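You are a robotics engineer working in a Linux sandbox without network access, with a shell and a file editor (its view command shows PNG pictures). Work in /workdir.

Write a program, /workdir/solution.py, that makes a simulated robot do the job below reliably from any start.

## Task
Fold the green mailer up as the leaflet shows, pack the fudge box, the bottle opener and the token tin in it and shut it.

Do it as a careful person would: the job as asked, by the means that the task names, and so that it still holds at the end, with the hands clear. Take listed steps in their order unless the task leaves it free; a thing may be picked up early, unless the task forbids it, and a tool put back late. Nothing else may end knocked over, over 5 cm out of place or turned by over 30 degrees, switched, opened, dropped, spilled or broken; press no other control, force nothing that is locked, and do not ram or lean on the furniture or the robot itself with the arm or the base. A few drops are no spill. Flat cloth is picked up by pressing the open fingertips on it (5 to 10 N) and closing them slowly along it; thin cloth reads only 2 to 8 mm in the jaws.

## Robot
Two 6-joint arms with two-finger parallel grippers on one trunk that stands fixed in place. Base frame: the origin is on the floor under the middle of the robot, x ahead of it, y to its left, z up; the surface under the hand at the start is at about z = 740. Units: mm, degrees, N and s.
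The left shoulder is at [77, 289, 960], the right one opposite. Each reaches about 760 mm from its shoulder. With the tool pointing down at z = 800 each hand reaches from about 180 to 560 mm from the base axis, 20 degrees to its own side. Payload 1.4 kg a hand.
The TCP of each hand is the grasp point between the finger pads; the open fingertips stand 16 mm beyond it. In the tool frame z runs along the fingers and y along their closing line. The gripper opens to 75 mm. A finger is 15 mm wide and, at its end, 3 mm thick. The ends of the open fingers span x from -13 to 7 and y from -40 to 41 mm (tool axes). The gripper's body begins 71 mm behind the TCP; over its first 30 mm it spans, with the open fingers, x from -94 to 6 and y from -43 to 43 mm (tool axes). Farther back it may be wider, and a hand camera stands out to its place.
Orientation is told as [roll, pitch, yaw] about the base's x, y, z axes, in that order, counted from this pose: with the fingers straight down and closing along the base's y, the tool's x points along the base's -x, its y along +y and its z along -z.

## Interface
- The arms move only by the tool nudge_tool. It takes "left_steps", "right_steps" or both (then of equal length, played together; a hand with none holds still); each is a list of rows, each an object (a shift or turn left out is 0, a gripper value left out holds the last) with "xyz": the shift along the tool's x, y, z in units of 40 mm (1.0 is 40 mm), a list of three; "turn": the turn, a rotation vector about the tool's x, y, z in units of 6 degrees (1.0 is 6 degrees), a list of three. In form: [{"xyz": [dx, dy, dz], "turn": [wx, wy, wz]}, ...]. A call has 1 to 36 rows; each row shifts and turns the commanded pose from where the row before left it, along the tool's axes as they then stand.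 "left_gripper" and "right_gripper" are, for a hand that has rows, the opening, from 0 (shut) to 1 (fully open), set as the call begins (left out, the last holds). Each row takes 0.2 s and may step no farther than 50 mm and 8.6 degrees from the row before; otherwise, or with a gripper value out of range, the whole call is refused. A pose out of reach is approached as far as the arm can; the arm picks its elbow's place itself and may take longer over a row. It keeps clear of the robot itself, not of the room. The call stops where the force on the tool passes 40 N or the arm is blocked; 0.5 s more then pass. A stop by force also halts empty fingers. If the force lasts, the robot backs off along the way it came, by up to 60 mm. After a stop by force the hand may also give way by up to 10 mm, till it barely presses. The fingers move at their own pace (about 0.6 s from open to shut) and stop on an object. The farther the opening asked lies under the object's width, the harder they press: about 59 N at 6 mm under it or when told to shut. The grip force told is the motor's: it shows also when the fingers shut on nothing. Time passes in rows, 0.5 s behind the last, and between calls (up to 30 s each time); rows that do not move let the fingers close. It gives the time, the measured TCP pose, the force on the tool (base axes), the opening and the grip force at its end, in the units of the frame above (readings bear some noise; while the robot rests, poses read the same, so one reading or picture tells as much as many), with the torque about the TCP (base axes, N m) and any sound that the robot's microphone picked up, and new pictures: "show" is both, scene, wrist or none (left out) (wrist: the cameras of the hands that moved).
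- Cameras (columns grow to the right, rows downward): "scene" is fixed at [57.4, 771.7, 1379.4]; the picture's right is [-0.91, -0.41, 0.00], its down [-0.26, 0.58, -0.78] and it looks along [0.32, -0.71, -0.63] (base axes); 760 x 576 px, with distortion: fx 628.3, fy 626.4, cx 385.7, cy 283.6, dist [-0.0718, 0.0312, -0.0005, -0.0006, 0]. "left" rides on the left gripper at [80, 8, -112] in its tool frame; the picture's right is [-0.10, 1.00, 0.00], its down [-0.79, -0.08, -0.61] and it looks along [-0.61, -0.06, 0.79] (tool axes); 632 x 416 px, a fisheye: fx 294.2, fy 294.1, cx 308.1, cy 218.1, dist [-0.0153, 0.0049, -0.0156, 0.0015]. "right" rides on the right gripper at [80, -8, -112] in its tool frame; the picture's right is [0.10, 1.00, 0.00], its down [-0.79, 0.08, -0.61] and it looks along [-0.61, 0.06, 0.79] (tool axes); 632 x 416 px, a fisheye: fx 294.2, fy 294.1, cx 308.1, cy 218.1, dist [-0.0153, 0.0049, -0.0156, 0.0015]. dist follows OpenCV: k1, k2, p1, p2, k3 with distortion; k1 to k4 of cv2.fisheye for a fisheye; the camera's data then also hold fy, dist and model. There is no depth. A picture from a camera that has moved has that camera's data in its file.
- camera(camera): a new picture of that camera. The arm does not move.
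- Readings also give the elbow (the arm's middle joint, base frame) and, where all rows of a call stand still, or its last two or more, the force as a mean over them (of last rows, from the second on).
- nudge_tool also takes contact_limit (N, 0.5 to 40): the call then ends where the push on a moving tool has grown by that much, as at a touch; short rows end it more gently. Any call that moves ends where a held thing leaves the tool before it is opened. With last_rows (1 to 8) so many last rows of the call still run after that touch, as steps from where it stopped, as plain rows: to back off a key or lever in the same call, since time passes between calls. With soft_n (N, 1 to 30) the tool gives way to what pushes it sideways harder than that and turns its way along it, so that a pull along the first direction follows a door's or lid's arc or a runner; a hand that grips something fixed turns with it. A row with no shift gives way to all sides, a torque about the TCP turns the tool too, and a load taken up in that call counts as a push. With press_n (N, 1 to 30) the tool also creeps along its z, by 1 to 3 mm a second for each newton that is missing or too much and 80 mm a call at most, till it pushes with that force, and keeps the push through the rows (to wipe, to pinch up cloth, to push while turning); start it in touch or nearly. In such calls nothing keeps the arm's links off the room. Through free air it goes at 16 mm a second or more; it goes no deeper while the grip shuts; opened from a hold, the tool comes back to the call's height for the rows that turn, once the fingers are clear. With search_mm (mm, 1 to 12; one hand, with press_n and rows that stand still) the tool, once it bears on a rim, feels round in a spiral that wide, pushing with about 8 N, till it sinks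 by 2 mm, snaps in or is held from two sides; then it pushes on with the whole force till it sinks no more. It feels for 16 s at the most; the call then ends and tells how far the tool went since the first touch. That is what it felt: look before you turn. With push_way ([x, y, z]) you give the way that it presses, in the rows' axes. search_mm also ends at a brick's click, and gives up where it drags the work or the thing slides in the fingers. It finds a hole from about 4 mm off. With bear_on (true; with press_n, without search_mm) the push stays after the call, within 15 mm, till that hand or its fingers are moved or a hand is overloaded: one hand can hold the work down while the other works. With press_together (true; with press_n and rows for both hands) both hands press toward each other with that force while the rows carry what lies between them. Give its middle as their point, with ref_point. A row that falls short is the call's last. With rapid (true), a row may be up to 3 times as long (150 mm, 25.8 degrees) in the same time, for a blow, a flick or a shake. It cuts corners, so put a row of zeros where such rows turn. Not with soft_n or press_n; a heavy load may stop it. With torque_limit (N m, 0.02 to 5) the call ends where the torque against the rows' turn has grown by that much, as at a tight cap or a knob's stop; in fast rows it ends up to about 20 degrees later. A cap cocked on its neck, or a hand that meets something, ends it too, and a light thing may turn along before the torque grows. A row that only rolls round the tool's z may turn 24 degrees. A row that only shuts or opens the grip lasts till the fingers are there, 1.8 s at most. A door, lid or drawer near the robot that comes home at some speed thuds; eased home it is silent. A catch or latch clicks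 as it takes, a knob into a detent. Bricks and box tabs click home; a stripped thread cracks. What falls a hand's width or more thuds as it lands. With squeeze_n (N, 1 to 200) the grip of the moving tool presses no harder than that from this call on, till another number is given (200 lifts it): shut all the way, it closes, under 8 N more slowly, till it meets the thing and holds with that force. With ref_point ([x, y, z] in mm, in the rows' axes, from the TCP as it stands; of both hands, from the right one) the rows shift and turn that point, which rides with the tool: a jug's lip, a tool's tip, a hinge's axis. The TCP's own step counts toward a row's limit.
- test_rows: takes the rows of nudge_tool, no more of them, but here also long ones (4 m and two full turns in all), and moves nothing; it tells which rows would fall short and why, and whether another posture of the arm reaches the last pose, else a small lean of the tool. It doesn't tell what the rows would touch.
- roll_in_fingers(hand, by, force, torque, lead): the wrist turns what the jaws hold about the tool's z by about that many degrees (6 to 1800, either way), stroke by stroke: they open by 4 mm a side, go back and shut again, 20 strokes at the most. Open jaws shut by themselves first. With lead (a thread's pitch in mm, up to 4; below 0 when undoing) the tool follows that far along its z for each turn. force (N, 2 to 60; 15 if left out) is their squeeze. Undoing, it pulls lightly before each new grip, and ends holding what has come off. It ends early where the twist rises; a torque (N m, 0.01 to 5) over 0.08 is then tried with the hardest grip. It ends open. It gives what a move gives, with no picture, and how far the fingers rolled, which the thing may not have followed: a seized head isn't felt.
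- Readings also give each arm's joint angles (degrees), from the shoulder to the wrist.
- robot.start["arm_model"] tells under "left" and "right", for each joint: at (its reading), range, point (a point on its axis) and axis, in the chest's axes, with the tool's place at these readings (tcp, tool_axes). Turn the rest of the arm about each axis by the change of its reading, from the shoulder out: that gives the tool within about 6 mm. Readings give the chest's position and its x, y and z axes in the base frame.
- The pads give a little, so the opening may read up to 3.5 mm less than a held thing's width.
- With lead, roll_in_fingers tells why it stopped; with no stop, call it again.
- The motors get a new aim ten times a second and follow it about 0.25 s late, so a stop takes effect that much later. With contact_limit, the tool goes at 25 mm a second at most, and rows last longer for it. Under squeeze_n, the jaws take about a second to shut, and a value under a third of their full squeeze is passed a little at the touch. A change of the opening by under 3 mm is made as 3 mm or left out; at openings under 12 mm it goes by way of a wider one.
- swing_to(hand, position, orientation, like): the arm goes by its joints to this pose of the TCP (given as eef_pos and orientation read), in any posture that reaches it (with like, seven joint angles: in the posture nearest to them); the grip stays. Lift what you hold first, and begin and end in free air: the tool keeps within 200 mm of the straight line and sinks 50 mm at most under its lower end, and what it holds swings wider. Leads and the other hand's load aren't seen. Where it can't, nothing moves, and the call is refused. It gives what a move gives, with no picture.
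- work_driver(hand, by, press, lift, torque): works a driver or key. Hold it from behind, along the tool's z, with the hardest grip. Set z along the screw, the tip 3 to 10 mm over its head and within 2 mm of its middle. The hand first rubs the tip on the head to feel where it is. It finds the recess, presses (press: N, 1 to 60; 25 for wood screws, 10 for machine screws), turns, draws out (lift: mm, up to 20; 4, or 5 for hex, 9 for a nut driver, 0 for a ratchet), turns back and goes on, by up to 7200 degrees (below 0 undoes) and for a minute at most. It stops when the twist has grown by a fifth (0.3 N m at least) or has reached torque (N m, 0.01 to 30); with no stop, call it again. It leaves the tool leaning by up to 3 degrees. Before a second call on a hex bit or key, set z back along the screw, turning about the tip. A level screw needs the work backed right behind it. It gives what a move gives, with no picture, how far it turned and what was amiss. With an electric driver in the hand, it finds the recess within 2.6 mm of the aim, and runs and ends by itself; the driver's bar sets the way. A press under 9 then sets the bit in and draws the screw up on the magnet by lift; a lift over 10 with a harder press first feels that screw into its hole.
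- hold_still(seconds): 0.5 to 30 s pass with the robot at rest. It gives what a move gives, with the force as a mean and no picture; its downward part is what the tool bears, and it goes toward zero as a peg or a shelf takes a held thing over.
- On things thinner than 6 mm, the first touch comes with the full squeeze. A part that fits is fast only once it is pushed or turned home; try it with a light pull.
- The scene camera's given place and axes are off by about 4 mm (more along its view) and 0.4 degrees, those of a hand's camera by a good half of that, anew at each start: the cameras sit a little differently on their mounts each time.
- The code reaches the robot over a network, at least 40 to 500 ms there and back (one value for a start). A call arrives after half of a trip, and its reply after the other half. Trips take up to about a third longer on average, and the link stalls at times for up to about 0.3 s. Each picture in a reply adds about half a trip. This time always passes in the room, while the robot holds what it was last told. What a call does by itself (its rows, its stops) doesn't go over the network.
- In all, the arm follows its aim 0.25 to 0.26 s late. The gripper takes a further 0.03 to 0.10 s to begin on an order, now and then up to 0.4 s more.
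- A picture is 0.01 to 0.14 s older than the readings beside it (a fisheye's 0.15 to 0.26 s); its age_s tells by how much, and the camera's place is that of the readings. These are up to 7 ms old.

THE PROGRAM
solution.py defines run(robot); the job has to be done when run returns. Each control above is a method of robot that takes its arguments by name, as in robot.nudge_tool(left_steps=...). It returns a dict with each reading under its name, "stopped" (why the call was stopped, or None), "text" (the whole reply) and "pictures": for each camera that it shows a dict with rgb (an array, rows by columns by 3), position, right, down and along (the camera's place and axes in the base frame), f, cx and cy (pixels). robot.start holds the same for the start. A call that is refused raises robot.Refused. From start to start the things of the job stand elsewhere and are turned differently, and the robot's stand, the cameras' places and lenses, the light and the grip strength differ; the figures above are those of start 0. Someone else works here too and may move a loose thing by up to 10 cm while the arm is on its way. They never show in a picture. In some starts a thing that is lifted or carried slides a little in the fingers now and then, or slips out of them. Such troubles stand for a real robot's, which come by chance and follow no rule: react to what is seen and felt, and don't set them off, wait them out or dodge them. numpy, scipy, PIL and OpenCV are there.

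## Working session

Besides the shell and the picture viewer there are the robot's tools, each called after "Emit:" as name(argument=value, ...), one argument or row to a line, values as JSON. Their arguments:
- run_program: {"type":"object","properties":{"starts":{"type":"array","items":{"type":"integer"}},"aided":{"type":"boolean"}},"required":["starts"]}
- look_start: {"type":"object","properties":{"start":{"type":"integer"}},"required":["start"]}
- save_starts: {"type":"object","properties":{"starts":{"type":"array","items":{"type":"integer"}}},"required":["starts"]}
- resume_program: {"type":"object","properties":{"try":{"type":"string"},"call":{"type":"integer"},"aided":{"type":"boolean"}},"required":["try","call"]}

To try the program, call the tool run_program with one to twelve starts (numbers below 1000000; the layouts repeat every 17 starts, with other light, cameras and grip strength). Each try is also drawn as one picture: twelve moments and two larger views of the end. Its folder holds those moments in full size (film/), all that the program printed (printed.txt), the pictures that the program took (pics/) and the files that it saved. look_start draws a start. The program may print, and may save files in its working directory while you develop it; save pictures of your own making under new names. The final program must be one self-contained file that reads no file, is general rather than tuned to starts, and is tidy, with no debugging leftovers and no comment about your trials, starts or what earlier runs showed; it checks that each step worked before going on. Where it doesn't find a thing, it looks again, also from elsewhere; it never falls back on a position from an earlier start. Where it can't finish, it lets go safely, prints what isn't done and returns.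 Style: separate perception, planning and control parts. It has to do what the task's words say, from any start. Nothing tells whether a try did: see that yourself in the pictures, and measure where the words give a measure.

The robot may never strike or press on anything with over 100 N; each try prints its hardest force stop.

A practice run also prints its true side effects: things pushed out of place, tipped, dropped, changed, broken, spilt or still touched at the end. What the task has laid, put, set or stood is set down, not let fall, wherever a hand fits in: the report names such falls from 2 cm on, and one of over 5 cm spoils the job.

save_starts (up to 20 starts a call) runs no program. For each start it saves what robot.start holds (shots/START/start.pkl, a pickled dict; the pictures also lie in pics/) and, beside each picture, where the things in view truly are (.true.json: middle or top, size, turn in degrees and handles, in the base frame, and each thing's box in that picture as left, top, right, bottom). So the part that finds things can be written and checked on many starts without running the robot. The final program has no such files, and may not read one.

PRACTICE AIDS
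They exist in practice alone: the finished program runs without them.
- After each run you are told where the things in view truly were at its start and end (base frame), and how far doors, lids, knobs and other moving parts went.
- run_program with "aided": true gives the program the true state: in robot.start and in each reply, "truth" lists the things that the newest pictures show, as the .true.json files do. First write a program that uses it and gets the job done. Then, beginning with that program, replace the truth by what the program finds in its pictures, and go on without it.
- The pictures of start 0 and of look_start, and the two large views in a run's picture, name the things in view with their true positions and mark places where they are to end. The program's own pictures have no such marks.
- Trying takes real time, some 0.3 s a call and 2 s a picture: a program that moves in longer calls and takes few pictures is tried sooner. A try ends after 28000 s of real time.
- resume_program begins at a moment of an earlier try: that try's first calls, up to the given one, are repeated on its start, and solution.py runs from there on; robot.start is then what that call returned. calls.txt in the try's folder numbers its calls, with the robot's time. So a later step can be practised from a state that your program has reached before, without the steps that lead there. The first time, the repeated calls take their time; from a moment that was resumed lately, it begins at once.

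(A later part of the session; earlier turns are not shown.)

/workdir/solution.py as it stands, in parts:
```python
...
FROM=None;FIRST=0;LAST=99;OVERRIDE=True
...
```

Emit:
run_program(
  starts=[61,62,56,76],
  aided=true,
)

```text
start 61: the program ran to its end; ended at 1101 s after 631 calls; force stops 2, the hardest at 40 N; side effects: none; picture: runs/050_start61/film.png
truly, at the start (base frame, mm): green mailer middle [324.0, -12.0, 741.0], turned -110.0 degrees; fudge box middle [531.0, 264.0, 748.0], turned 11.0 degrees; green mailer inside top [328.0, -13.0, 743.0], turned -110.0 degrees; bottle opener middle [663.0, -306.0, 748.0], turned -46.0 degrees; token tin middle [442.0, -341.0, 748.0], turned -125.0 degrees; green mailer front wall middle [239.0, 20.0, 741.0], turned to 0.0 degrees (shut 90.0, open 0.0); green mailer left front ear middle [283.0, 133.0, 741.0], turned to -0.0 degrees (shut 90.0, open 0.0); green mailer left outer wall middle [369.0, 110.0, 741.0], turned to -0.0 degrees (shut 90.0, open 0.0); green mailer left wall top middle [381.0, 143.0, 741.0], turned to 0.0 degrees (shut 90.0, open 0.0); green mailer right front ear middle [198.0, -94.0, 741.0], turned to -0.0 degrees (shut 90.0, open 0.0); green mailer back wall middle [409.0, -43.0, 741.0], turned to -0.0 degrees (shut 90.0, open 0.0); green mailer left inner wall middle [393.0, 175.0, 741.0], turned to 0.0 degrees (shut 90.0, open 0.0); green mailer left back ear middle [450.0, 71.0, 741.0], turned to 0.0 degrees (shut 90.0, open 0.0); green mailer right outer wall middle [278.0, -134.0, 741.0], turned to -0.0 degrees (shut 90.0, open 0.0); green mailer right wall top middle [266.0, -166.0, 741.0], turned to 0.0 degrees (shut 90.0, open 0.0); green mailer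 right back ear middle [365.0, -157.0, 741.0], turned to 0.0 degrees (shut 90.0, open 0.0)
truly, at the end (base frame, mm): green mailer middle [417.0, 115.0, 741.0], turned -130.0 degrees; fudge box middle [451.0, 109.0, 751.0], turned -132.0 degrees; green mailer inside top [420.0, 113.0, 743.0], turned -130.0 degrees; bottle opener middle [405.0, 137.0, 751.0], turned 42.0 degrees; token tin middle [388.0, 51.0, 751.0], turned -153.0 degrees; green mailer tuck flap middle [407.0, 123.0, 927.0], turned to -13.2 degrees (shut 90.0, open 0.0); green mailer left lid wing middle [510.0, 182.0, 853.0], turned to -1.2 degrees (shut 90.0, open 0.0); green mailer lid middle [439.0, 97.0, 852.0], turned to 34.3 degrees (shut 90.0, open 0.0); green mailer left wall top middle [478.0, 188.0, 805.0], turned to 89.2 degrees (shut 90.0, open 0.0); green mailer front wall middle [371.0, 154.0, 773.0], turned to 88.3 degrees (shut 90.0, open 0.0); green mailer left front ear middle [452.0, 210.0, 772.0], turned to 89.5 degrees (shut 90.0, open 0.0); green mailer left inner wall middle [476.0, 185.0, 774.0], turned to 90.2 degrees (shut 90.0, open 0.0); green mailer left outer wall middle [480.0, 191.0, 773.0], turned to 89.6 degrees (shut 90.0, open 0.0); green mailer right lid wing middle [368.0, 13.0, 853.0], turned to 1.2 degrees (shut 90.0, open 0.0); green mailer back wall middle [463.0, 77.0, 773.0], turned to 89.0 degrees (shut 90.0, open 0.0); green mailer right front ear middle [329.0, 62.0, 772.0], turned to 84.6 degrees (shut 90.0, open 0.0)
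truly, parts that move: green mailer front wall turns from 90 (shut) to 0 (open) degrees: 0 at the start, 0 to 157.8 on the way, 88.3 at the end; green mailer left front ear turns from 90 (shut) to 0 (open) degrees: -0 at the start, -58.3 to 149.1 on the way, 89.5 at the end; green mailer left outer wall turns from 90 (shut) to 0 (open) degrees: -0 at the start, -3.5 to 90.5 on the way, 89.6 at the end; green mailer left wall top turns from 90 (shut) to 0 (open) degrees: 0 at the start, 0 to 96.4 on the way, 89.2 at the end; green mailer right front ear turns from 90 (shut) to 0 (open) degrees: -0 at the start, -58.3 to 140.1 on the way, 84.6 at the end; green mailer back wall turns from 90 (shut) to 0 (open) degrees: -0 at the start, -0.1 to 160.2 on the way, 89 at the end; green mailer left inner wall turns from 90 (shut) to 0 (open) degrees: 0 at the start, 0 to 112.1 on the way, 90.2 at the end; green mailer left back ear turns from 90 (shut) to 0 (open) degrees: 0 at the start, -74.9 to 131.9 on the way, 89.5 at the end
failed 14 crease the lid it did not work to turn the mailer

start 62: the program ran to its end; ended at 886 s after 529 calls; force stops 2, the hardest at 40 N; side effects: none; picture: runs/050_start62/film.png
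truly, at the start (base frame, mm): green mailer middle [427.0, 99.0, 741.0], turned -111.0 degrees; fudge box middle [590.0, 409.0, 748.0], turned -154.0 degrees; green mailer inside top [431.0, 97.0, 743.0], turned -111.0 degrees; bottle opener middle [382.0, -332.0, 748.0], turned -71.0 degrees; token tin middle [284.0, -234.0, 748.0], turned -24.0 degrees; green mailer right inner wall middle [356.0, -87.0, 741.0], turned to 0.0 degrees (shut 90.0, open 0.0); green mailer right wall top middle [368.0, -55.0, 741.0], turned to 0.0 degrees (shut 90.0, open 0.0); green mailer right outer wall middle [380.0, -23.0, 741.0], turned to -0.0 degrees (shut 90.0, open 0.0); green mailer right front ear middle [300.0, 18.0, 741.0], turned to -0.0 degrees (shut 90.0, open 0.0); green mailer right back ear middle [467.0, -46.0, 741.0], turned to 0.0 degrees (shut 90.0, open 0.0); green mailer front wall middle [343.0, 131.0, 741.0], turned to 0.0 degrees (shut 90.0, open 0.0); green mailer left front ear middle [387.0, 244.0, 741.0], turned to -0.0 degrees (shut 90.0, open 0.0); green mailer right lid wing middle [556.0, -69.0, 741.0], turned to 0.0 degrees (shut 90.0, open 0.0); green mailer back wall middle [511.0, 66.0, 741.0], turned to -0.0 degrees (shut 90.0, open 0.0); green mailer left outer wall middle [473.0, 220.0, 741.0], turned to -0.0 degrees (shut 90.0, open 0.0); green mailer left wall top middle [486.0, 253.0, 741.0], turned to 0.0 degrees (shut 90.0, open 0.0)
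truly, at the end (base frame, mm): green mailer middle [410.0, -6.0, 741.0], turned -90.0 degrees; fudge box middle [421.0, 492.0, 748.0], turned -154.0 degrees; green mailer inside top [414.0, -6.0, 743.0], turned -90.0 degrees; bottle opener middle [368.0, -425.0, 748.0], turned -71.0 degrees; token tin middle [444.0, -387.0, 748.0], turned -23.0 degrees; green mailer right inner wall middle [410.0, -168.0, 790.0], turned to 57.1 degrees (shut 90.0, open 0.0); green mailer right lid wing middle [492.0, -116.0, 860.0], turned to 0.2 degrees (shut 90.0, open 0.0); green mailer left lid wing middle [492.0, 104.0, 860.0], turned to 0.1 degrees (shut 90.0, open 0.0); green mailer right front ear middle [361.0, -120.0, 775.0], turned to 43.8 degrees (shut 90.0, open 0.0); green mailer right wall top middle [410.0, -169.0, 757.0], turned to 26.9 degrees (shut 90.0, open 0.0); green mailer left inner wall middle [411.0, 193.0, 742.0], turned to 0.4 degrees (shut 90.0, open 0.0); green mailer left front ear middle [369.0, 94.0, 777.0], turned to 78.6 degrees (shut 90.0, open 0.0); green mailer left wall top middle [411.0, 159.0, 742.0], turned to 0.8 degrees (shut 90.0, open 0.0); green mailer right back ear middle [447.0, -108.0, 774.0], turned to 74.6 degrees (shut 90.0, open 0.0); green mailer right outer wall middle [410.0, -135.0, 748.0], turned to 12.1 degrees (shut 90.0, open 0.0); green mailer left back ear middle [447.0, 94.0, 774.0], turned to 78.1 degrees (shut 90.0, open 0.0)
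truly, parts that move: green mailer right inner wall turns from 90 (shut) to 0 (open) degrees: 0 at the start, 0 to 121.4 on the way, 57.1 at the end; green mailer right wall top turns from 90 (shut) to 0 (open) degrees: 0 at the start, 0 to 71 on the way, 26.9 at the end; green mailer right outer wall turns from 90 (shut) to 0 (open) degrees: -0 at the start, -0.1 to 92.6 on the way, 12.1 at the end; green mailer right front ear turns from 90 (shut) to 0 (open) degrees: -0 at the start, -57.5 to 137.3 on the way, 43.8 at the end; green mailer right back ear turns from 90 (shut) to 0 (open) degrees: 0 at the start, -75.6 to 132.2 on the way, 74.6 at the end; green mailer front wall turns from 90 (shut) to 0 (open) degrees: 0 at the start, 0 to 158 on the way, 75.4 at the end; green mailer left front ear turns from 90 (shut) to 0 (open) degrees: -0 at the start, -57.5 to 139.5 on the way, 78.6 at the end; green mailer right lid wing turns from 90 (shut) to 0 (open) degrees: 0 at the start, 0 to 0.3 on the way, 0.2 at the end
The tabs of a side wall were not heard to lock.
The tabs of a side wall were not heard to lock.
failed 09 roll the right side it did not work to roll the right side

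start 56: the program ran to its end; ended at 858 s after 440 calls; force stops 1, the hardest at 40 N; side effects: none; picture: runs/050_start56/film.png
truly, at the start (base frame, mm): green mailer middle [438.0, 137.0, 741.0], turned -97.0 degrees; fudge box middle [392.0, 455.0, 748.0], turned -19.0 degrees; green mailer inside top [442.0, 137.0, 743.0], turned -97.0 degrees; bottle opener middle [437.0, -274.0, 748.0], turned -105.0 degrees; token tin middle [622.0, -96.0, 748.0], turned 67.0 degrees; green mailer left front ear middle [365.0, 269.0, 741.0], turned to -0.0 degrees (shut 90.0, open 0.0); green mailer right inner wall middle [412.0, -60.0, 741.0], turned to 0.0 degrees (shut 90.0, open 0.0); green mailer left outer wall middle [455.0, 266.0, 741.0], turned to -0.0 degrees (shut 90.0, open 0.0); green mailer right wall top middle [416.0, -26.0, 741.0], turned to 0.0 degrees (shut 90.0, open 0.0); green mailer left wall top middle [459.0, 301.0, 741.0], turned to 0.0 degrees (shut 90.0, open 0.0); green mailer right front ear middle [334.0, 29.0, 741.0], turned to -0.0 degrees (shut 90.0, open 0.0); green mailer front wall middle [348.0, 149.0, 741.0], turned to 0.0 degrees (shut 90.0, open 0.0); green mailer left inner wall middle [464.0, 335.0, 741.0], turned to 0.0 degrees (shut 90.0, open 0.0); green mailer right outer wall middle [421.0, 8.0, 741.0], turned to -0.0 degrees (shut 90.0, open 0.0); green mailer left back ear middle [542.0, 246.0, 741.0], turned to 0.0 degrees (shut 90.0, open 0.0); green mailer right back ear middle [510.0, 6.0, 741.0], turned to 0.0 degrees (shut 90.0, open 0.0)
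truly, at the end (base frame, mm): green mailer middle [423.0, 8.0, 741.0], turned -92.0 degrees; fudge box middle [392.0, 455.0, 748.0], turned -19.0 degrees; green mailer inside top [427.0, 8.0, 743.0], turned -92.0 degrees; bottle opener middle [431.0, -430.0, 748.0], turned -106.0 degrees; token tin middle [358.0, -383.0, 748.0], turned 68.0 degrees; green mailer left lid wing middle [503.0, 116.0, 861.0], turned to 0.1 degrees (shut 90.0, open 0.0); green mailer right inner wall middle [418.0, -149.0, 792.0], turned to 9.4 degrees (shut 90.0, open 0.0); green mailer right lid wing middle [497.0, -105.0, 861.0], turned to 0.2 degrees (shut 90.0, open 0.0); green mailer left front ear middle [383.0, 109.0, 778.0], turned to 79.3 degrees (shut 90.0, open 0.0); green mailer right wall top middle [418.0, -152.0, 758.0], turned to 75.7 degrees (shut 90.0, open 0.0); green mailer right front ear middle [365.0, -108.0, 774.0], turned to 31.9 degrees (shut 90.0, open 0.0); green mailer left inner wall middle [429.0, 207.0, 743.0], turned to 0.7 degrees (shut 90.0, open 0.0); green mailer left wall top middle [428.0, 173.0, 742.0], turned to 0.8 degrees (shut 90.0, open 0.0); green mailer left back ear middle [461.0, 108.0, 773.0], turned to 75.1 degrees (shut 90.0, open 0.0); green mailer left outer wall middle [427.0, 138.0, 742.0], turned to 0.4 degrees (shut 90.0, open 0.0); green mailer right outer wall middle [419.0, -122.0, 748.0], turned to 11.6 degrees (shut 90.0, open 0.0)
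truly, parts that move: green mailer left front ear turns from 90 (shut) to 0 (open) degrees: -0 at the start, -63 to 139.8 on the way, 79.3 at the end; green mailer right inner wall turns from 90 (shut) to 0 (open) degrees: 0 at the start, -33 to 112.5 on the way, 9.4 at the end; green mailer left outer wall turns from 90 (shut) to 0 (open) degrees: -0 at the start, -0.2 to 5.8 on the way, 0.4 at the end; green mailer right wall top turns from 90 (shut) to 0 (open) degrees: 0 at the start, 0 to 164.2 on the way, 75.7 at the end; green mailer left wall top turns from 90 (shut) to 0 (open) degrees: 0 at the start, -0.3 to 1.3 on the way, 0.8 at the end; green mailer right front ear turns from 90 (shut) to 0 (open) degrees: -0 at the start, -63 to 137.1 on the way, 31.9 at the end; green mailer front wall turns from 90 (shut) to 0 (open) degrees: 0 at the start, 0 to 159.4 on the way, 73.6 at the end; green mailer left inner wall turns from 90 (shut) to 0 (open) degrees: 0 at the start, 0 to 0.8 on the way, 0.7 at the end
The tabs of a side wall were not heard to lock.
The tabs of a side wall were not heard to lock.
failed 09 roll the right side it did not work to roll the right side

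start 76: the program ran to its end; ended at 995 s after 528 calls; force stops 2, the hardest at 40 N; side effects: none; picture: runs/050_start76/film.png
truly, at the start (base frame, mm): green mailer middle [345.0, 14.0, 741.0], turned 34.0 degrees; fudge box middle [379.0, 346.0, 748.0], turned -140.0 degrees; green mailer inside top [343.0, 17.0, 743.0], turned 34.0 degrees; bottle opener middle [462.0, -395.0, 748.0], turned -26.0 degrees; token tin middle [408.0, -217.0, 748.0], turned -125.0 degrees; green mailer left front ear middle [295.0, -128.0, 741.0], turned to -0.0 degrees (shut 90.0, open 0.0); green mailer back wall middle [294.0, 89.0, 741.0], turned to -0.0 degrees (shut 90.0, open 0.0); green mailer lid middle [244.0, 162.0, 741.0], turned to -0.0 degrees (shut 90.0, open 0.0); green mailer left back ear middle [195.0, 19.0, 741.0], turned to 0.0 degrees (shut 90.0, open 0.0); green mailer front wall middle [396.0, -61.0, 741.0], turned to 0.0 degrees (shut 90.0, open 0.0); green mailer left lid wing middle [152.0, 101.0, 741.0], turned to 0.0 degrees (shut 90.0, open 0.0); green mailer left outer wall middle [237.0, -59.0, 741.0], turned to -0.0 degrees (shut 90.0, open 0.0); green mailer left wall top middle [209.0, -79.0, 741.0], turned to -0.0 degrees (shut 90.0, open 0.0); green mailer right back ear middle [395.0, 156.0, 741.0], turned to 0.0 degrees (shut 90.0, open 0.0); green mailer left inner wall middle [180.0, -98.0, 741.0], turned to 0.0 degrees (shut 90.0, open 0.0); green mailer right lid wing middle [335.0, 225.0, 741.0], turned to 0.0 degrees (shut 90.0, open 0.0)
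truly, at the end (base frame, mm): green mailer left wall top middle [450.0, 94.0, 804.0], turned to 90.9 degrees (shut 90.0, open 0.0); green mailer right wall top middle [438.0, -97.0, 805.0], turned to 90.0 degrees (shut 90.0, open 0.0); green mailer left outer wall middle [450.0, 97.0, 773.0], turned to 89.6 degrees (shut 90.0, open 0.0); green mailer left lid wing middle [450.0, 86.0, 779.0], turned to 89.0 degrees (shut 90.0, open 0.0); green mailer left inner wall middle [450.0, 90.0, 773.0], turned to 88.4 degrees (shut 90.0, open 0.0); green mailer right outer wall middle [438.0, -100.0, 773.0], turned to 89.6 degrees (shut 90.0, open 0.0); green mailer right lid wing middle [439.0, -89.0, 779.0], turned to 89.0 degrees (shut 90.0, open 0.0); green mailer right inner wall middle [439.0, -93.0, 774.0], turned to 89.3 degrees (shut 90.0, open 0.0); green mailer lid middle [444.0, -2.0, 802.0], turned to 91.1 degrees (shut 90.0, open 0.0); green mailer front wall middle [385.0, 2.0, 773.0], turned to 89.1 degrees (shut 90.0, open 0.0); green mailer tuck flap middle [388.0, 2.0, 772.0], turned to 88.5 degrees (shut 90.0, open 0.0); green mailer back wall middle [502.0, -5.0, 773.0], turned to 91.2 degrees (shut 90.0, open 0.0); leaflet middle [735.0, 2.0, 873.0], turned -91.0 degrees
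truly, parts that move: green mailer left front ear turns from 90 (shut) to 0 (open) degrees: -0 at the start, -69.1 to 141.9 on the way, 89.5 at the end; green mailer back wall turns from 90 (shut) to 0 (open) degrees: -0 at the start, -0.1 to 160.5 on the way, 91.2 at the end; green mailer lid turns from 90 (shut) to 0 (open) degrees: -0 at the start, -26 to 91.1 on the way, 91.1 at the end; green mailer left back ear turns from 90 (shut) to 0 (open) degrees: 0 at the start, -76.1 to 134.7 on the way, 89.5 at the end; green mailer front wall turns from 90 (shut) to 0 (open) degrees: 0 at the start, 0 to 161 on the way, 89.1 at the end; green mailer left lid wing turns from 90 (shut) to 0 (open) degrees: 0 at the start, -9.6 to 92.8 on the way, 89 at the end; green mailer left outer wall turns from 90 (shut) to 0 (open) degrees: -0 at the start, -0.1 to 90.4 on the way, 89.6 at the end; green mailer left wall top turns from 90 (shut) to 0 (open) degrees: -0 at the start, -0 to 99.6 on the way, 90.9 at the end
done 993
```

```bash
cd /workdir; ls runs | tail -5; for s in 61 62 56 76; do echo "## $s"; grep -E "^==|TROUBLE|ASTRAY|override|UNSEEN|leant|FAILED" runs/050_start$s/log.txt | cut -c1-110 | sed 's/^== //' | tr '\n' ';' | sed 's/stopped in row//g;s/the force on the tool passed its limit at//g;s/(the readings are f[a-z ]*//g'; echo; done
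```

```text
049_start60
050_start56
050_start61
050_start62
050_start76
## 61
00 clear the space 103.6;01 turn the blank 155.3;02 loosen the front wall 247.5;03 loosen the tuck 306.5;04 raise the back wall 367.6;05 raise the front wall 403.8;06 turn the mailer 435.9;07 fold the left ears 472.3;08 fold the right ears 563.4;09 roll the right side 618.1;TROUBLE  2 (right hand):  40 N ;10 roll the left side 698.7;TROUBLE  2 (left hand):  40 N ;11 pack the fudge box 881.8;12 pack the bottle opener 927.3;13 pack the token tin 1000.2;14 crease the lid 1043.0;TROUBLE the fingers missed the card;   override pose;TROUBLE the front wall is out of reach;TROUBLE the front wall is out of reach;TROUBLE the front wall is out of reach;TROUBLE the front wall is out of reach;FAILED 14 crease the lid it did not work to turn the mailer;
## 62
00 clear the space 92.8;01 turn the blank 175.1;02 loosen the front wall 276.5;03 loosen the tuck 335.8;04 raise the back wall 367.3;05 raise the front wall 401.4;06 turn the mailer 429.8;07 fold the left ears 463.5;TROUBLE  8 (right hand):  40 N ;08 fold the right ears 536.4;09 roll the right side 585.6;TROUBLE  1 (right hand):  40 N ;FAILED 09 roll the right side it did not work to roll the right side;
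## 56
00 clear the space 110.7;01 turn the blank 171.1;02 loosen the front wall 243.9;03 loosen the tuck 275.1;04 raise the back wall 315.1;05 raise the front wall 353.4;06 turn the mailer 386.8;07 fold the left ears 424.9;08 fold the right ears 481.5;09 roll the right side 539.0;TROUBLE  2 (right hand):  40 N ;FAILED 09 roll the right side it did not work to roll the right side;
## 76
00 clear the space 109.0;01 turn the blank 164.2;02 loosen the front wall 234.9;03 loosen the tuck 270.9;04 raise the back wall 302.5;05 raise the front wall 341.7;06 turn the mailer 376.1;07 fold the left ears 415.4;08 fold the right ears 472.2;TROUBLE  8 (left hand):  40 N ;09 roll the right side 557.6;10 roll the left side 642.7;  TXT 682.9 the left forearm leant on something, up to 7 N;  TXT 685.3 the left forearm leant on something, up to 8 N;TROUBLE  2 (left hand):  40 N ;11 pack the fudge box 710.0;12 pack the bottle opener 758.6;13 pack the token tin 805.5;14 crease the lid 849.9;15 fold the wings 881.6;16 tuck the lid in 915.7;   override pose;17 shut the lid 993.4;99 end 993.4;
```

View /workdir/runs/050_start76/film.png

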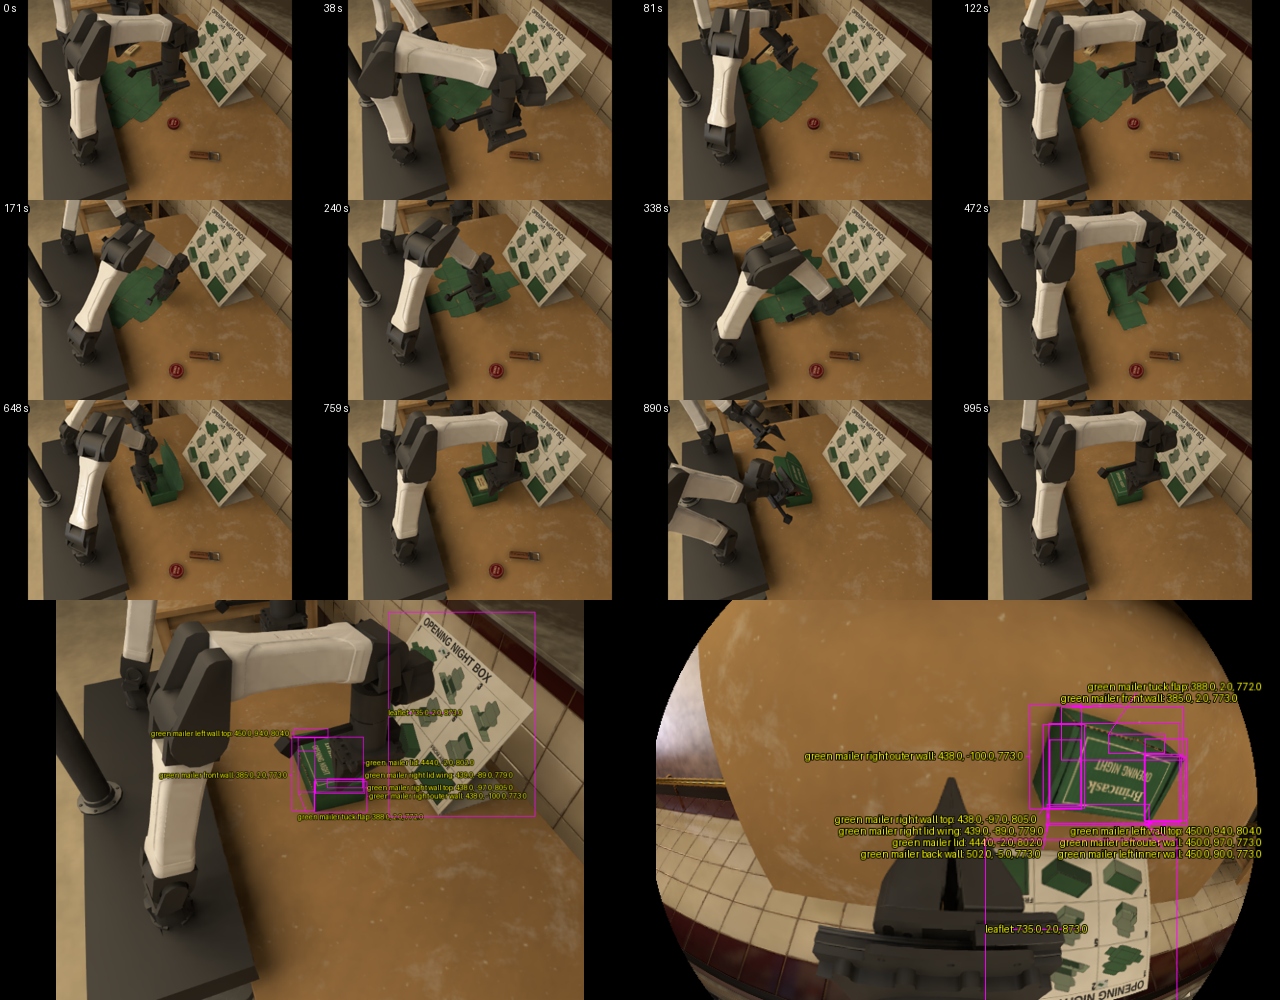

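```bash
cd /workdir; cat > sg <<'E'
#!/bin/bash
# ./sg RUN_start FROM TO keys : stage log
./lg2 $1 "$4" | sed -n "/^== $2/,/^== $3/p" | grep -vE "^fit|^\[" | sed -E 's/ back ear=/be=/g;s/ front ear=/fe=/g;s/ outer=/o=/g;s/ top=/t=/g;s/ inner=/i=/g;s/ lid wing=/w=/g;s/ flap//;s/ cpu [0-9.]+//;s/stopped in row//;s/the force on the tool passed its limit at//;s/\(the readings.*//' | grep -v ^STOP
E
chmod +x sg; sed -i 's/print(l\[:190\])/print(l[:290])/' lg2; ./sg 050_start56 09 10 "M,front,back,R outer,R top,R inner" | head -48 | cut -c1-200
```

```text
== 09 roll the right side 539.0
550.2 ear held [97.6 24.1 34.9] lag [-0.6 -0.1 0.1] w 2.1 F [6 5] Lbe=75.5 Lfe=79.7 M=[415 1 742 -91 0] Rbe=88.2 Rfe=78.3 back=82.1 front=83
553 ear down [93.1 22.5 32.5] lag [1.9 -4.5 -6.5] w 2.8 F [6 14] M=[416 1 742 -91 0] Rbe=88.3 Rfe=78.6 back=84.7 front=83.4
558.4 ear up [94.7 22.3 33] lag [-1.7 2.3 1.8] w 2.8 F [5 3] M=[417 5 742 -92 0] Rbe=86.8 Rfe=78.4 back=83.9 front=83.5
561.4 ear free [195.4 -44.4 115.1] lag [1.6 -1.6 -2.1] w 35.8 F [5 4] M=[417 5 741 -92 0] Rbe=75.7
568.9 tipped [43.5 -62.7 53.4] lag [-1.8 1.7 -1.1] w 2.6 F [6 1] Lbe=75.4 Lfe=79.6 M=[409 13 754 -90 7] back=83.5 front=88.1
570.7 under [216.7 -20.1 6.9] lag [-0.7 5.1 2.1] w 0 F [6 6] Rfe=78.3
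573.5 down [35.6 -60.3 45.7] lag [-0.6 -0.7 -1.7] w 29.6 F [6 6] M=[413 10 742 -89 0] Rbe=75.5 Ri=1.6 Ro=4.1 Rt=1.8 front=87.4
588.9 raised [126.8 -18.2 76] lag [-1.8 3.2 -1] w 0 F [25 3] M=[413 12 741 -89 0] Rbe=82.6 Rfe=83.9 Ri=3.5 Ro=62.9 Rt=4.8 back=79.7 front=82.5
592 upright [96.4 -30.8 67.8] lag [-3.6 10.8 2.7] w 46.9 F [24 5] M=[413 11 741 -89 0] Rbe=102.4 Rfe=107.2 Ri=10.2 Ro=92.4 Rt=16 back=79.6 front=82.3
594.7 rolled [73.9 -20.3 65.3] lag [4.2 0.3 -4] w 47.1 F [26 7] Rbe=98.9 Rfe=99.9 Ri=14.1 Ro=91.5 Rt=69.2 back=79.8
596.5 down 0.1 [75.3 -20.2 59.9] lag [2.2 0.2 -3.1] w 47.1 F [26 8] Rbe=98.8 Rfe=94.8 Ri=22.7 Ro=90.9 Rt=74.2 back=80.4
598.3 down -0.1 [71.1 -17.8 47.6] lag [6 -2.2 -1.5] w 47.1 F [26 7] Rbe=95.3 Rfe=92.1 Ri=47.6 Ro=90.3 Rt=71.9 back=80.7
599.9 down 0.7 [73.3 -19.3 30.9] lag [3.7 -0.7 2.1] w 47.2 F [26 6] Rbe=89.2 Rfe=89.2 Ri=68.5 Ro=88 Rt=71.1 back=80.9 front=82.4
602 near [77.9 -20.2 13.5] lag [8.6 0.2 1.8] w 27.6 F [26 4] Rbe=89.3 Rfe=89.3 Ri=96 Ro=89 Rt=67 back=81.6 front=82.5
604 shut [87.6 -20.2 12.1] lag [7.4 0.2 7.9] w 8.6 F [25 9] M=[414 11 741 -89 0] Rbe=89.6 Rfe=89.6 Ri=112.5 Ro=90 Rt=67.5 back=82.2 front=82.6
606 tilt [87.9 -22.1 11.4] lag [7.1 2.1 6.1] w 9 F [25 8] Rbe=90 Rfe=90 Ri=112.4 Ro=90.4 Rt=67.6 back=82.6 front=82.7
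608.3 dragged [87.3 -21.6 5.5] lag [7.7 1.6 3.2] w 9.2 F [25 19] M=[414 10 741 -89 0] Rbe=89.8 Rfe=89.8 Ri=111.4 Ro=90.3 Rt=68.6 back=82.7 front=82.8
610.4 open [94.2 -19.7 15.7] lag [0.8 -0.3 2.3] w 45.2 F [26 6] Rbe=89.4 Rfe=89.4 Ri=104.1 Ro=89.2 Rt=62.5 back=82.8
618.4 pressed [78.9 -20.3 66.1] lag [13.1 5.3 0.9] w 0 F [25 19] Rbe=110.4 Rfe=106.4 Ri=74.6 Ro=56.2 Rt=43.9 back=83 front=83.7
626.5 shut [111.6 -19.2 26.7] lag [-16.6 -0.8 -6.7] w 30.9 F [26 7] Rbe=74.1 Rfe=70.6 Ri=-33 Rt=164.2 back=87.4 front=89.5
628.5 tilt [111.9 -19.2 26.1] lag [-16.9 -0.8 -8.6] w 31.3 F [26 16] Rfe=70.7 Ri=-23.7 Rt=155.9 front=90.5
630.3 dragged [114.6 -22 20.4] lag [-19.6 2 -11.7] w 31.3 F [25 30] Rfe=70.2 Ri=-32.5 Rt=164.1 front=91.4
TROUBLE  2 (right hand):  40 N 
644.1 SEEN [416.1 16.7] -91 front:88 back:88 Rfe:89 Rbe:89 Ro:14 Rt:87 Ri:17
   ERR [2.8 -0.8 0.5] {'Rfe': [89 78] 'Rt': [87 95] 'Ri': [17 6]}
653 tipped [43.1 -60 52.9] lag [-1.4 -1 -0.5] w 2.5 F [7 2] Lfe=79.5 M=[416 18 757 -91 7] Rfe=78.5 Ri=6.3 Ro=13.5 Rt=95.2 back=87.1 front=86.8
654.8 under [215.6 -19.7 5] lag [0.4 4.7 4] w 0 F [5 5] Rbe=75.6 front=87.0
657.6 down [35.7 -59.3 45.1] lag [-0.7 -1.7 -1.1] w 29.5 F [6 4] M=[417 15 741 -91 0] back=86.8 front=86.1
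673.3 raised [122.1 -18.9 78.9] lag [2.9 3.9 -3.9] w 0 F [26 3] M=[418 14 741 -91 0] Rbe=75.5 Ri=8.8 Ro=13.9 Rt=101.8
676.5 upright [90.6 -25.2 75.4] lag [2.2 5.2 -4.9] w 47.4 F [26 3] Rbe=101.7 Rfe=101.7 Ri=11.9 Ro=23.7 Rt=119.7 back=86 front=85.9
679.3 rolled [75.1 -20.1 61.6] lag [3 0.1 -0.3] w 47.4 F [25 6] Rbe=90 Rfe=90 Ri=18.6 Ro=14.4 Rt=120.9
681 down -0.2 [77.6 -20.6 54.7] lag [-0.1 0.6 2.2] w 47.4 F [26 6] Rbe=88.2 Rfe=88.2 Ri=20.6 Ro=10.6 Rt=122.3
682.8 down -1 [75.3 -21.3 44.5] lag [1.8 1.3 1.6] w 47.4 F [25 6] Rbe=92.2 Rfe=92.2 Ri=23.3 Ro=8.8 Rt=126.6
684.5 down -1.2 [74 -22 30.6] lag [3 2 2.4] w 47.4 F [25 6] Rbe=97 Rfe=97 Ri=28.2 Ro=4.2 Rt=132.7
686 near [76.5 -22.5 15.7] lag [10 2.5 -0.5] w 28.4 F [25 3] Rbe=103.3 Rfe=103.3 Ri=37.4 Ro=3.6 Rt=137.2
688.1 shut [91.1 -21.1 15.3] lag [3.9 1.1 4.7] w 2.1 F [26 7] Lbe=75.3 Lfe=79.4 M=[417 15 741 -92 0] Rbe=93.6 Rfe=94.6 Ri=67.3 Rt=108.8 back=85.8 front=86.5
690.6 tilt [90.3 -22.3 13.3] lag [4.7 2.3 4.2] w 3.1 F [26 9] M=[417 14 741 -93 0] Rbe=93.7 Rfe=96.1 Ri=68.1 Rt=108.6 front=88.0
692.4 dragged [90.4 -22.7 9.5] lag [4.6 2.7 -0.8] w 2.9 F [25 24] Rbe=93.2 Rfe=96 Ri=71.5 Rt=107 back=86.4 front=90.1
694.4 open [73.4 -23 18.5] lag [21.6 3 -0.5] w 44.9 F [24 7] Lbe=75.2 M=[419 11 741 -92 0] Rbe=92.3 Rfe=98 Ri=61.2 Rt=109.6 back=89.3 front=84.5
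702.4 pressed [100.2 -23.8 34.3] lag [-8.2 8.8 32.7] w 0 F [24 6] Rbe=75.6 Rfe=59.1 Ri=32 Rt=96.6 back=89 front=84.1
710 shut [95.1 -19.1 20.2] lag [-0.1 -0.9 -0.2] w 0 F [24 2] Rfe=55.5 Ri=19.6 Ro=8.3 Rt=88.9 front=87.4
712.1 tilt [100 -28 5.2] lag [-5 8 12.3] w 0 F [24 7] Rfe=49.3 Ro=12 front=81.9
713.9 dragged [99.3 -29 3] lag [-4.3 9 5.7] w 0 F [24 22] Rfe=46.1
715.9 open [100.8 -20 14.8] lag [-5.8 0 3.2] w 45.3 F [25 5] M=[419 10 741 -92 0] Rfe=38.5 Ri=13.4 Ro=10.1 Rt=79.6 front=79.7
723.8 pressed [117.2 -35.1 22.2] lag [-25.2 20.1 44.8] w 0 F [24 3] Rfe=23.3 Ri=11.7 Rt=74.3 front=78.3
731.4 shut [93.8 -22.4 19.8] lag [1.2 2.4 0.2] w 0 F [23 2] Rfe=40.3 Ri=9.4 Ro=11.7 Rt=75.9 front=77.1
733.4 tilt [99.5 -29.6 5] lag [-4.4 9.6 12.5] w 0 F [23 8] 
```

```bash
cd /workdir; ./sg 050_start62 09 10 "M,front,back,R outer,R top,R inner" | head -36 | cut -c1-200
```

```text
== 09 roll the right side 585.6
595.2 ear held [96.1 25.3 35.4] lag [0.9 -1.3 -0.4] w 2.7 F [6 4] Lbe=78.5 Lfe=78.9 M=[408 4 742 -91 0] Rbe=88.2 Rfe=77.6
598 ear down [93.6 22.5 31.7] lag [1.4 -4.5 -5.7] w 2.7 F [5 14] M=[409 4 742 -91 0] Rbe=88.8 Rfe=77.7 back=87.2 front=81.7
599.6 ear up [93.9 23.5 34] lag [-0.4 1.1 0.1] w 2.7 F [5 5] M=[412 6 743 -92 1] Rbe=87.4 Rfe=77.5 back=85.9 front=81.8
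602.8 ear free [196.1 -44.4 118.4] lag [0.9 -1.6 -5.4] w 35.7 F [5 4] M=[412 6 741 -92 0] Rbe=74.9
609.3 tipped [45.7 -63.3 50.8] lag [-4 2.3 1.5] w 2.4 F [6 2] Lbe=78.4 M=[402 13 755 -90 7] back=83.7 front=88
610.8 under [216.1 -20.2 8.5] lag [-0.1 5.2 0.5] w 0 F [5 5] Rbe=74.8 front=88.0
613.2 down [35.4 -60.8 45.1] lag [-0.4 -0.2 -1.1] w 29.6 F [6 5] M=[405 7 744 -90 1] Ri=2.3 Ro=4.3 Rt=2.7 back=83.6 front=86.1
627.3 raised [125.9 -20.4 73.4] lag [-0.9 5.4 1.6] w 0 F [25 3] M=[406 8 741 -90 0] Rbe=82.5 Rfe=83.8 Ri=3.1 Ro=64.3 Rt=4.4 back=78.8 front=81.6
629.6 upright [94.4 -31.9 69.7] lag [-1.6 11.9 0.7] w 47.3 F [25 6] Rbe=102.8 Rfe=107.1 Ri=11.1 Ro=92.6 Rt=19.4 back=78.6 front=81.4
632.2 rolled [73.4 -18.3 66.6] lag [4.8 -1.7 -5.3] w 47.3 F [25 7] Rbe=100.1 Rfe=101.9 Ri=16 Ro=91.9 Rt=66 back=78.9 front=81.3
633.8 down 0.2 [74.7 -18 60.8] lag [2.8 -2 -3.9] w 47.3 F [26 7] Rbe=99.9 Rfe=96.6 Ri=25.2 Ro=91.2 Rt=71 back=79.3
635.3 down 0.2 [71.6 -16.6 47.9] lag [5.5 -3.4 -1.9] w 47.3 F [26 6] Rbe=95.8 Rfe=93.2 Ri=52.9 Ro=90.4 Rt=66.3 back=79.5
636.7 down 0.9 [73.4 -18.5 30.6] lag [3.6 -1.5 2.4] w 47.6 F [27 5] Rbe=90 Rfe=89.2 Ri=75.5 Ro=88.4 Rt=63.6
641.7 near [79.4 -18.7 14.6] lag [7.1 -1.3 0.7] w 27.5 F [27 5] Rbe=89.4 Rfe=89.4 Ri=104.6 Ro=89.2 Rt=57.9 back=80.6
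643.3 shut [88.7 -18.7 13] lag [6.3 -1.3 7] w 8.2 F [25 12] M=[406 7 741 -90 0] Rbe=89.9 Rfe=89.9 Ri=121.4 Ro=90.4 Rt=58.1 back=81.3 front=81.5
645 tilt [89.3 -19.9 12.9] lag [5.7 -0.1 4.7] w 8.8 F [27 8] Lfe=78.8 Rbe=90 Ri=119.7 Rt=59.9 back=81.6 front=81.7
646.6 dragged [89.9 -19.3 5.2] lag [5.1 -0.7 3.5] w 8.8 F [25 19] Rfe=90 Ri=119 Rt=60.6 back=81.8 front=81.8
648.4 open [94.4 -19.6 18.1] lag [0.6 -0.3 -0.1] w 45.2 F [26 5] Rbe=89.4 Rfe=89.4 Ri=110.2 Ro=89.4 Rt=54.8 back=81.9 front=81.9
655.4 pressed [80 -18.5 66.6] lag [12 3.5 0.4] w 0 F [25 21] M=[407 7 741 -90 0] Rbe=111.9 Rfe=111.5 Ri=77 Ro=64.4 Rt=39.2 back=83.7 front=83.7
662.2 shut [90.2 -16.2 22] lag [4.8 -3.8 -2] w 2 F [25 5] Lbe=78.3 M=[407 6 741 -90 0] Rbe=74.9 Rfe=90.3 Ri=69 Ro=16 Rt=35.6 back=86.7 front=90.5
664.5 tilt [90.1 -15.9 20] lag [4.9 -4.1 -2.5] w 3.4 F [25 11] front=92.3
666 dragged [91 -15.9 5.8] lag [4.1 -4.1 2.9] w 3.1 F [26 19] M=[408 6 741 -90 0]
667.8 open [90.3 -15.3 18.9] lag [4.7 -4.6 -0.9] w 45.2 F [26 4] Rfe=79.6 Ri=63.7 Ro=12.3 Rt=32.4 front=90.5
674.8 pressed [100.4 -10.8 43.8] lag [-8.4 -4.2 23.2] w 0 F [25 7] M=[408 5 741 -90 0] Rbe=74.8 Rfe=65.5 Ri=63.4 Rt=32.3 front=92.3
681.8 shut [91.3 -21 19] lag [3.7 1 1] w 2 F [25 3] Rfe=89.1 Ri=63.1 Ro=14.5 Rt=32 back=86.5 front=84.9
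684.1 tilt [91.5 -18.9 15.2] lag [3.5 -1.1 2.3] w 3.1 F [25 9] Rfe=90.1 front=89.8
685.8 dragged [91.6 -18.2 5.1] lag [3.4 -1.8 3.6] w 3.1 F [25 20] Rfe=89.8 front=92.3
687.6 open [94.3 -19.1 18.8] lag [0.7 -0.9 -0.8] w 44.5 F [26 5] M=[408 4 741 -90 0] Rfe=77.8 Ri=62.8 Ro=13.5 Rt=31.9 front=89.8
694.7 pressed [97.4 -10 43] lag [-5.4 -5 24] w 0 F [24 9] M=[409 4 741 -90 0] Rfe=69.2 Ri=62.7 front=92.3
699.9 SEEN [409.6 4.2] -89.6 front:82 back:87 Rfe:89 Rbe:89 Ro:11 Rt:35 Ri:61
   ERR [-0.4 0.7 0.3] {'Rfe': [89 58] 'Rbe': [89 75] 'Rt': [35 32]}
707.1 tipped [45.4 -60.7 50.5] lag [-3.7 -0.2 1.8] w 2.4 F [6 2] M=[408 12 753 -89 6] Rfe=57.9 Ro=9.2 back=86.1 front=87.3
708.7 under [215.4 -17.1 7.4] lag [0.6 2.1 1.6] w 0 F [5 6] 
711 down [31.9 -60 45.9] lag [3.1 -1 -1.9] w 29.6 F [5 5] M=[409 2 741 -90 0] Rfe=58.5 Ro=11.6 back=85.7 front=85.9
725.3 raised [120.3 -18.7 78] lag [4.7 3.7 -3] w 0 F [28 3] Rfe=59.4 Ro=12.4 front=85.7
```

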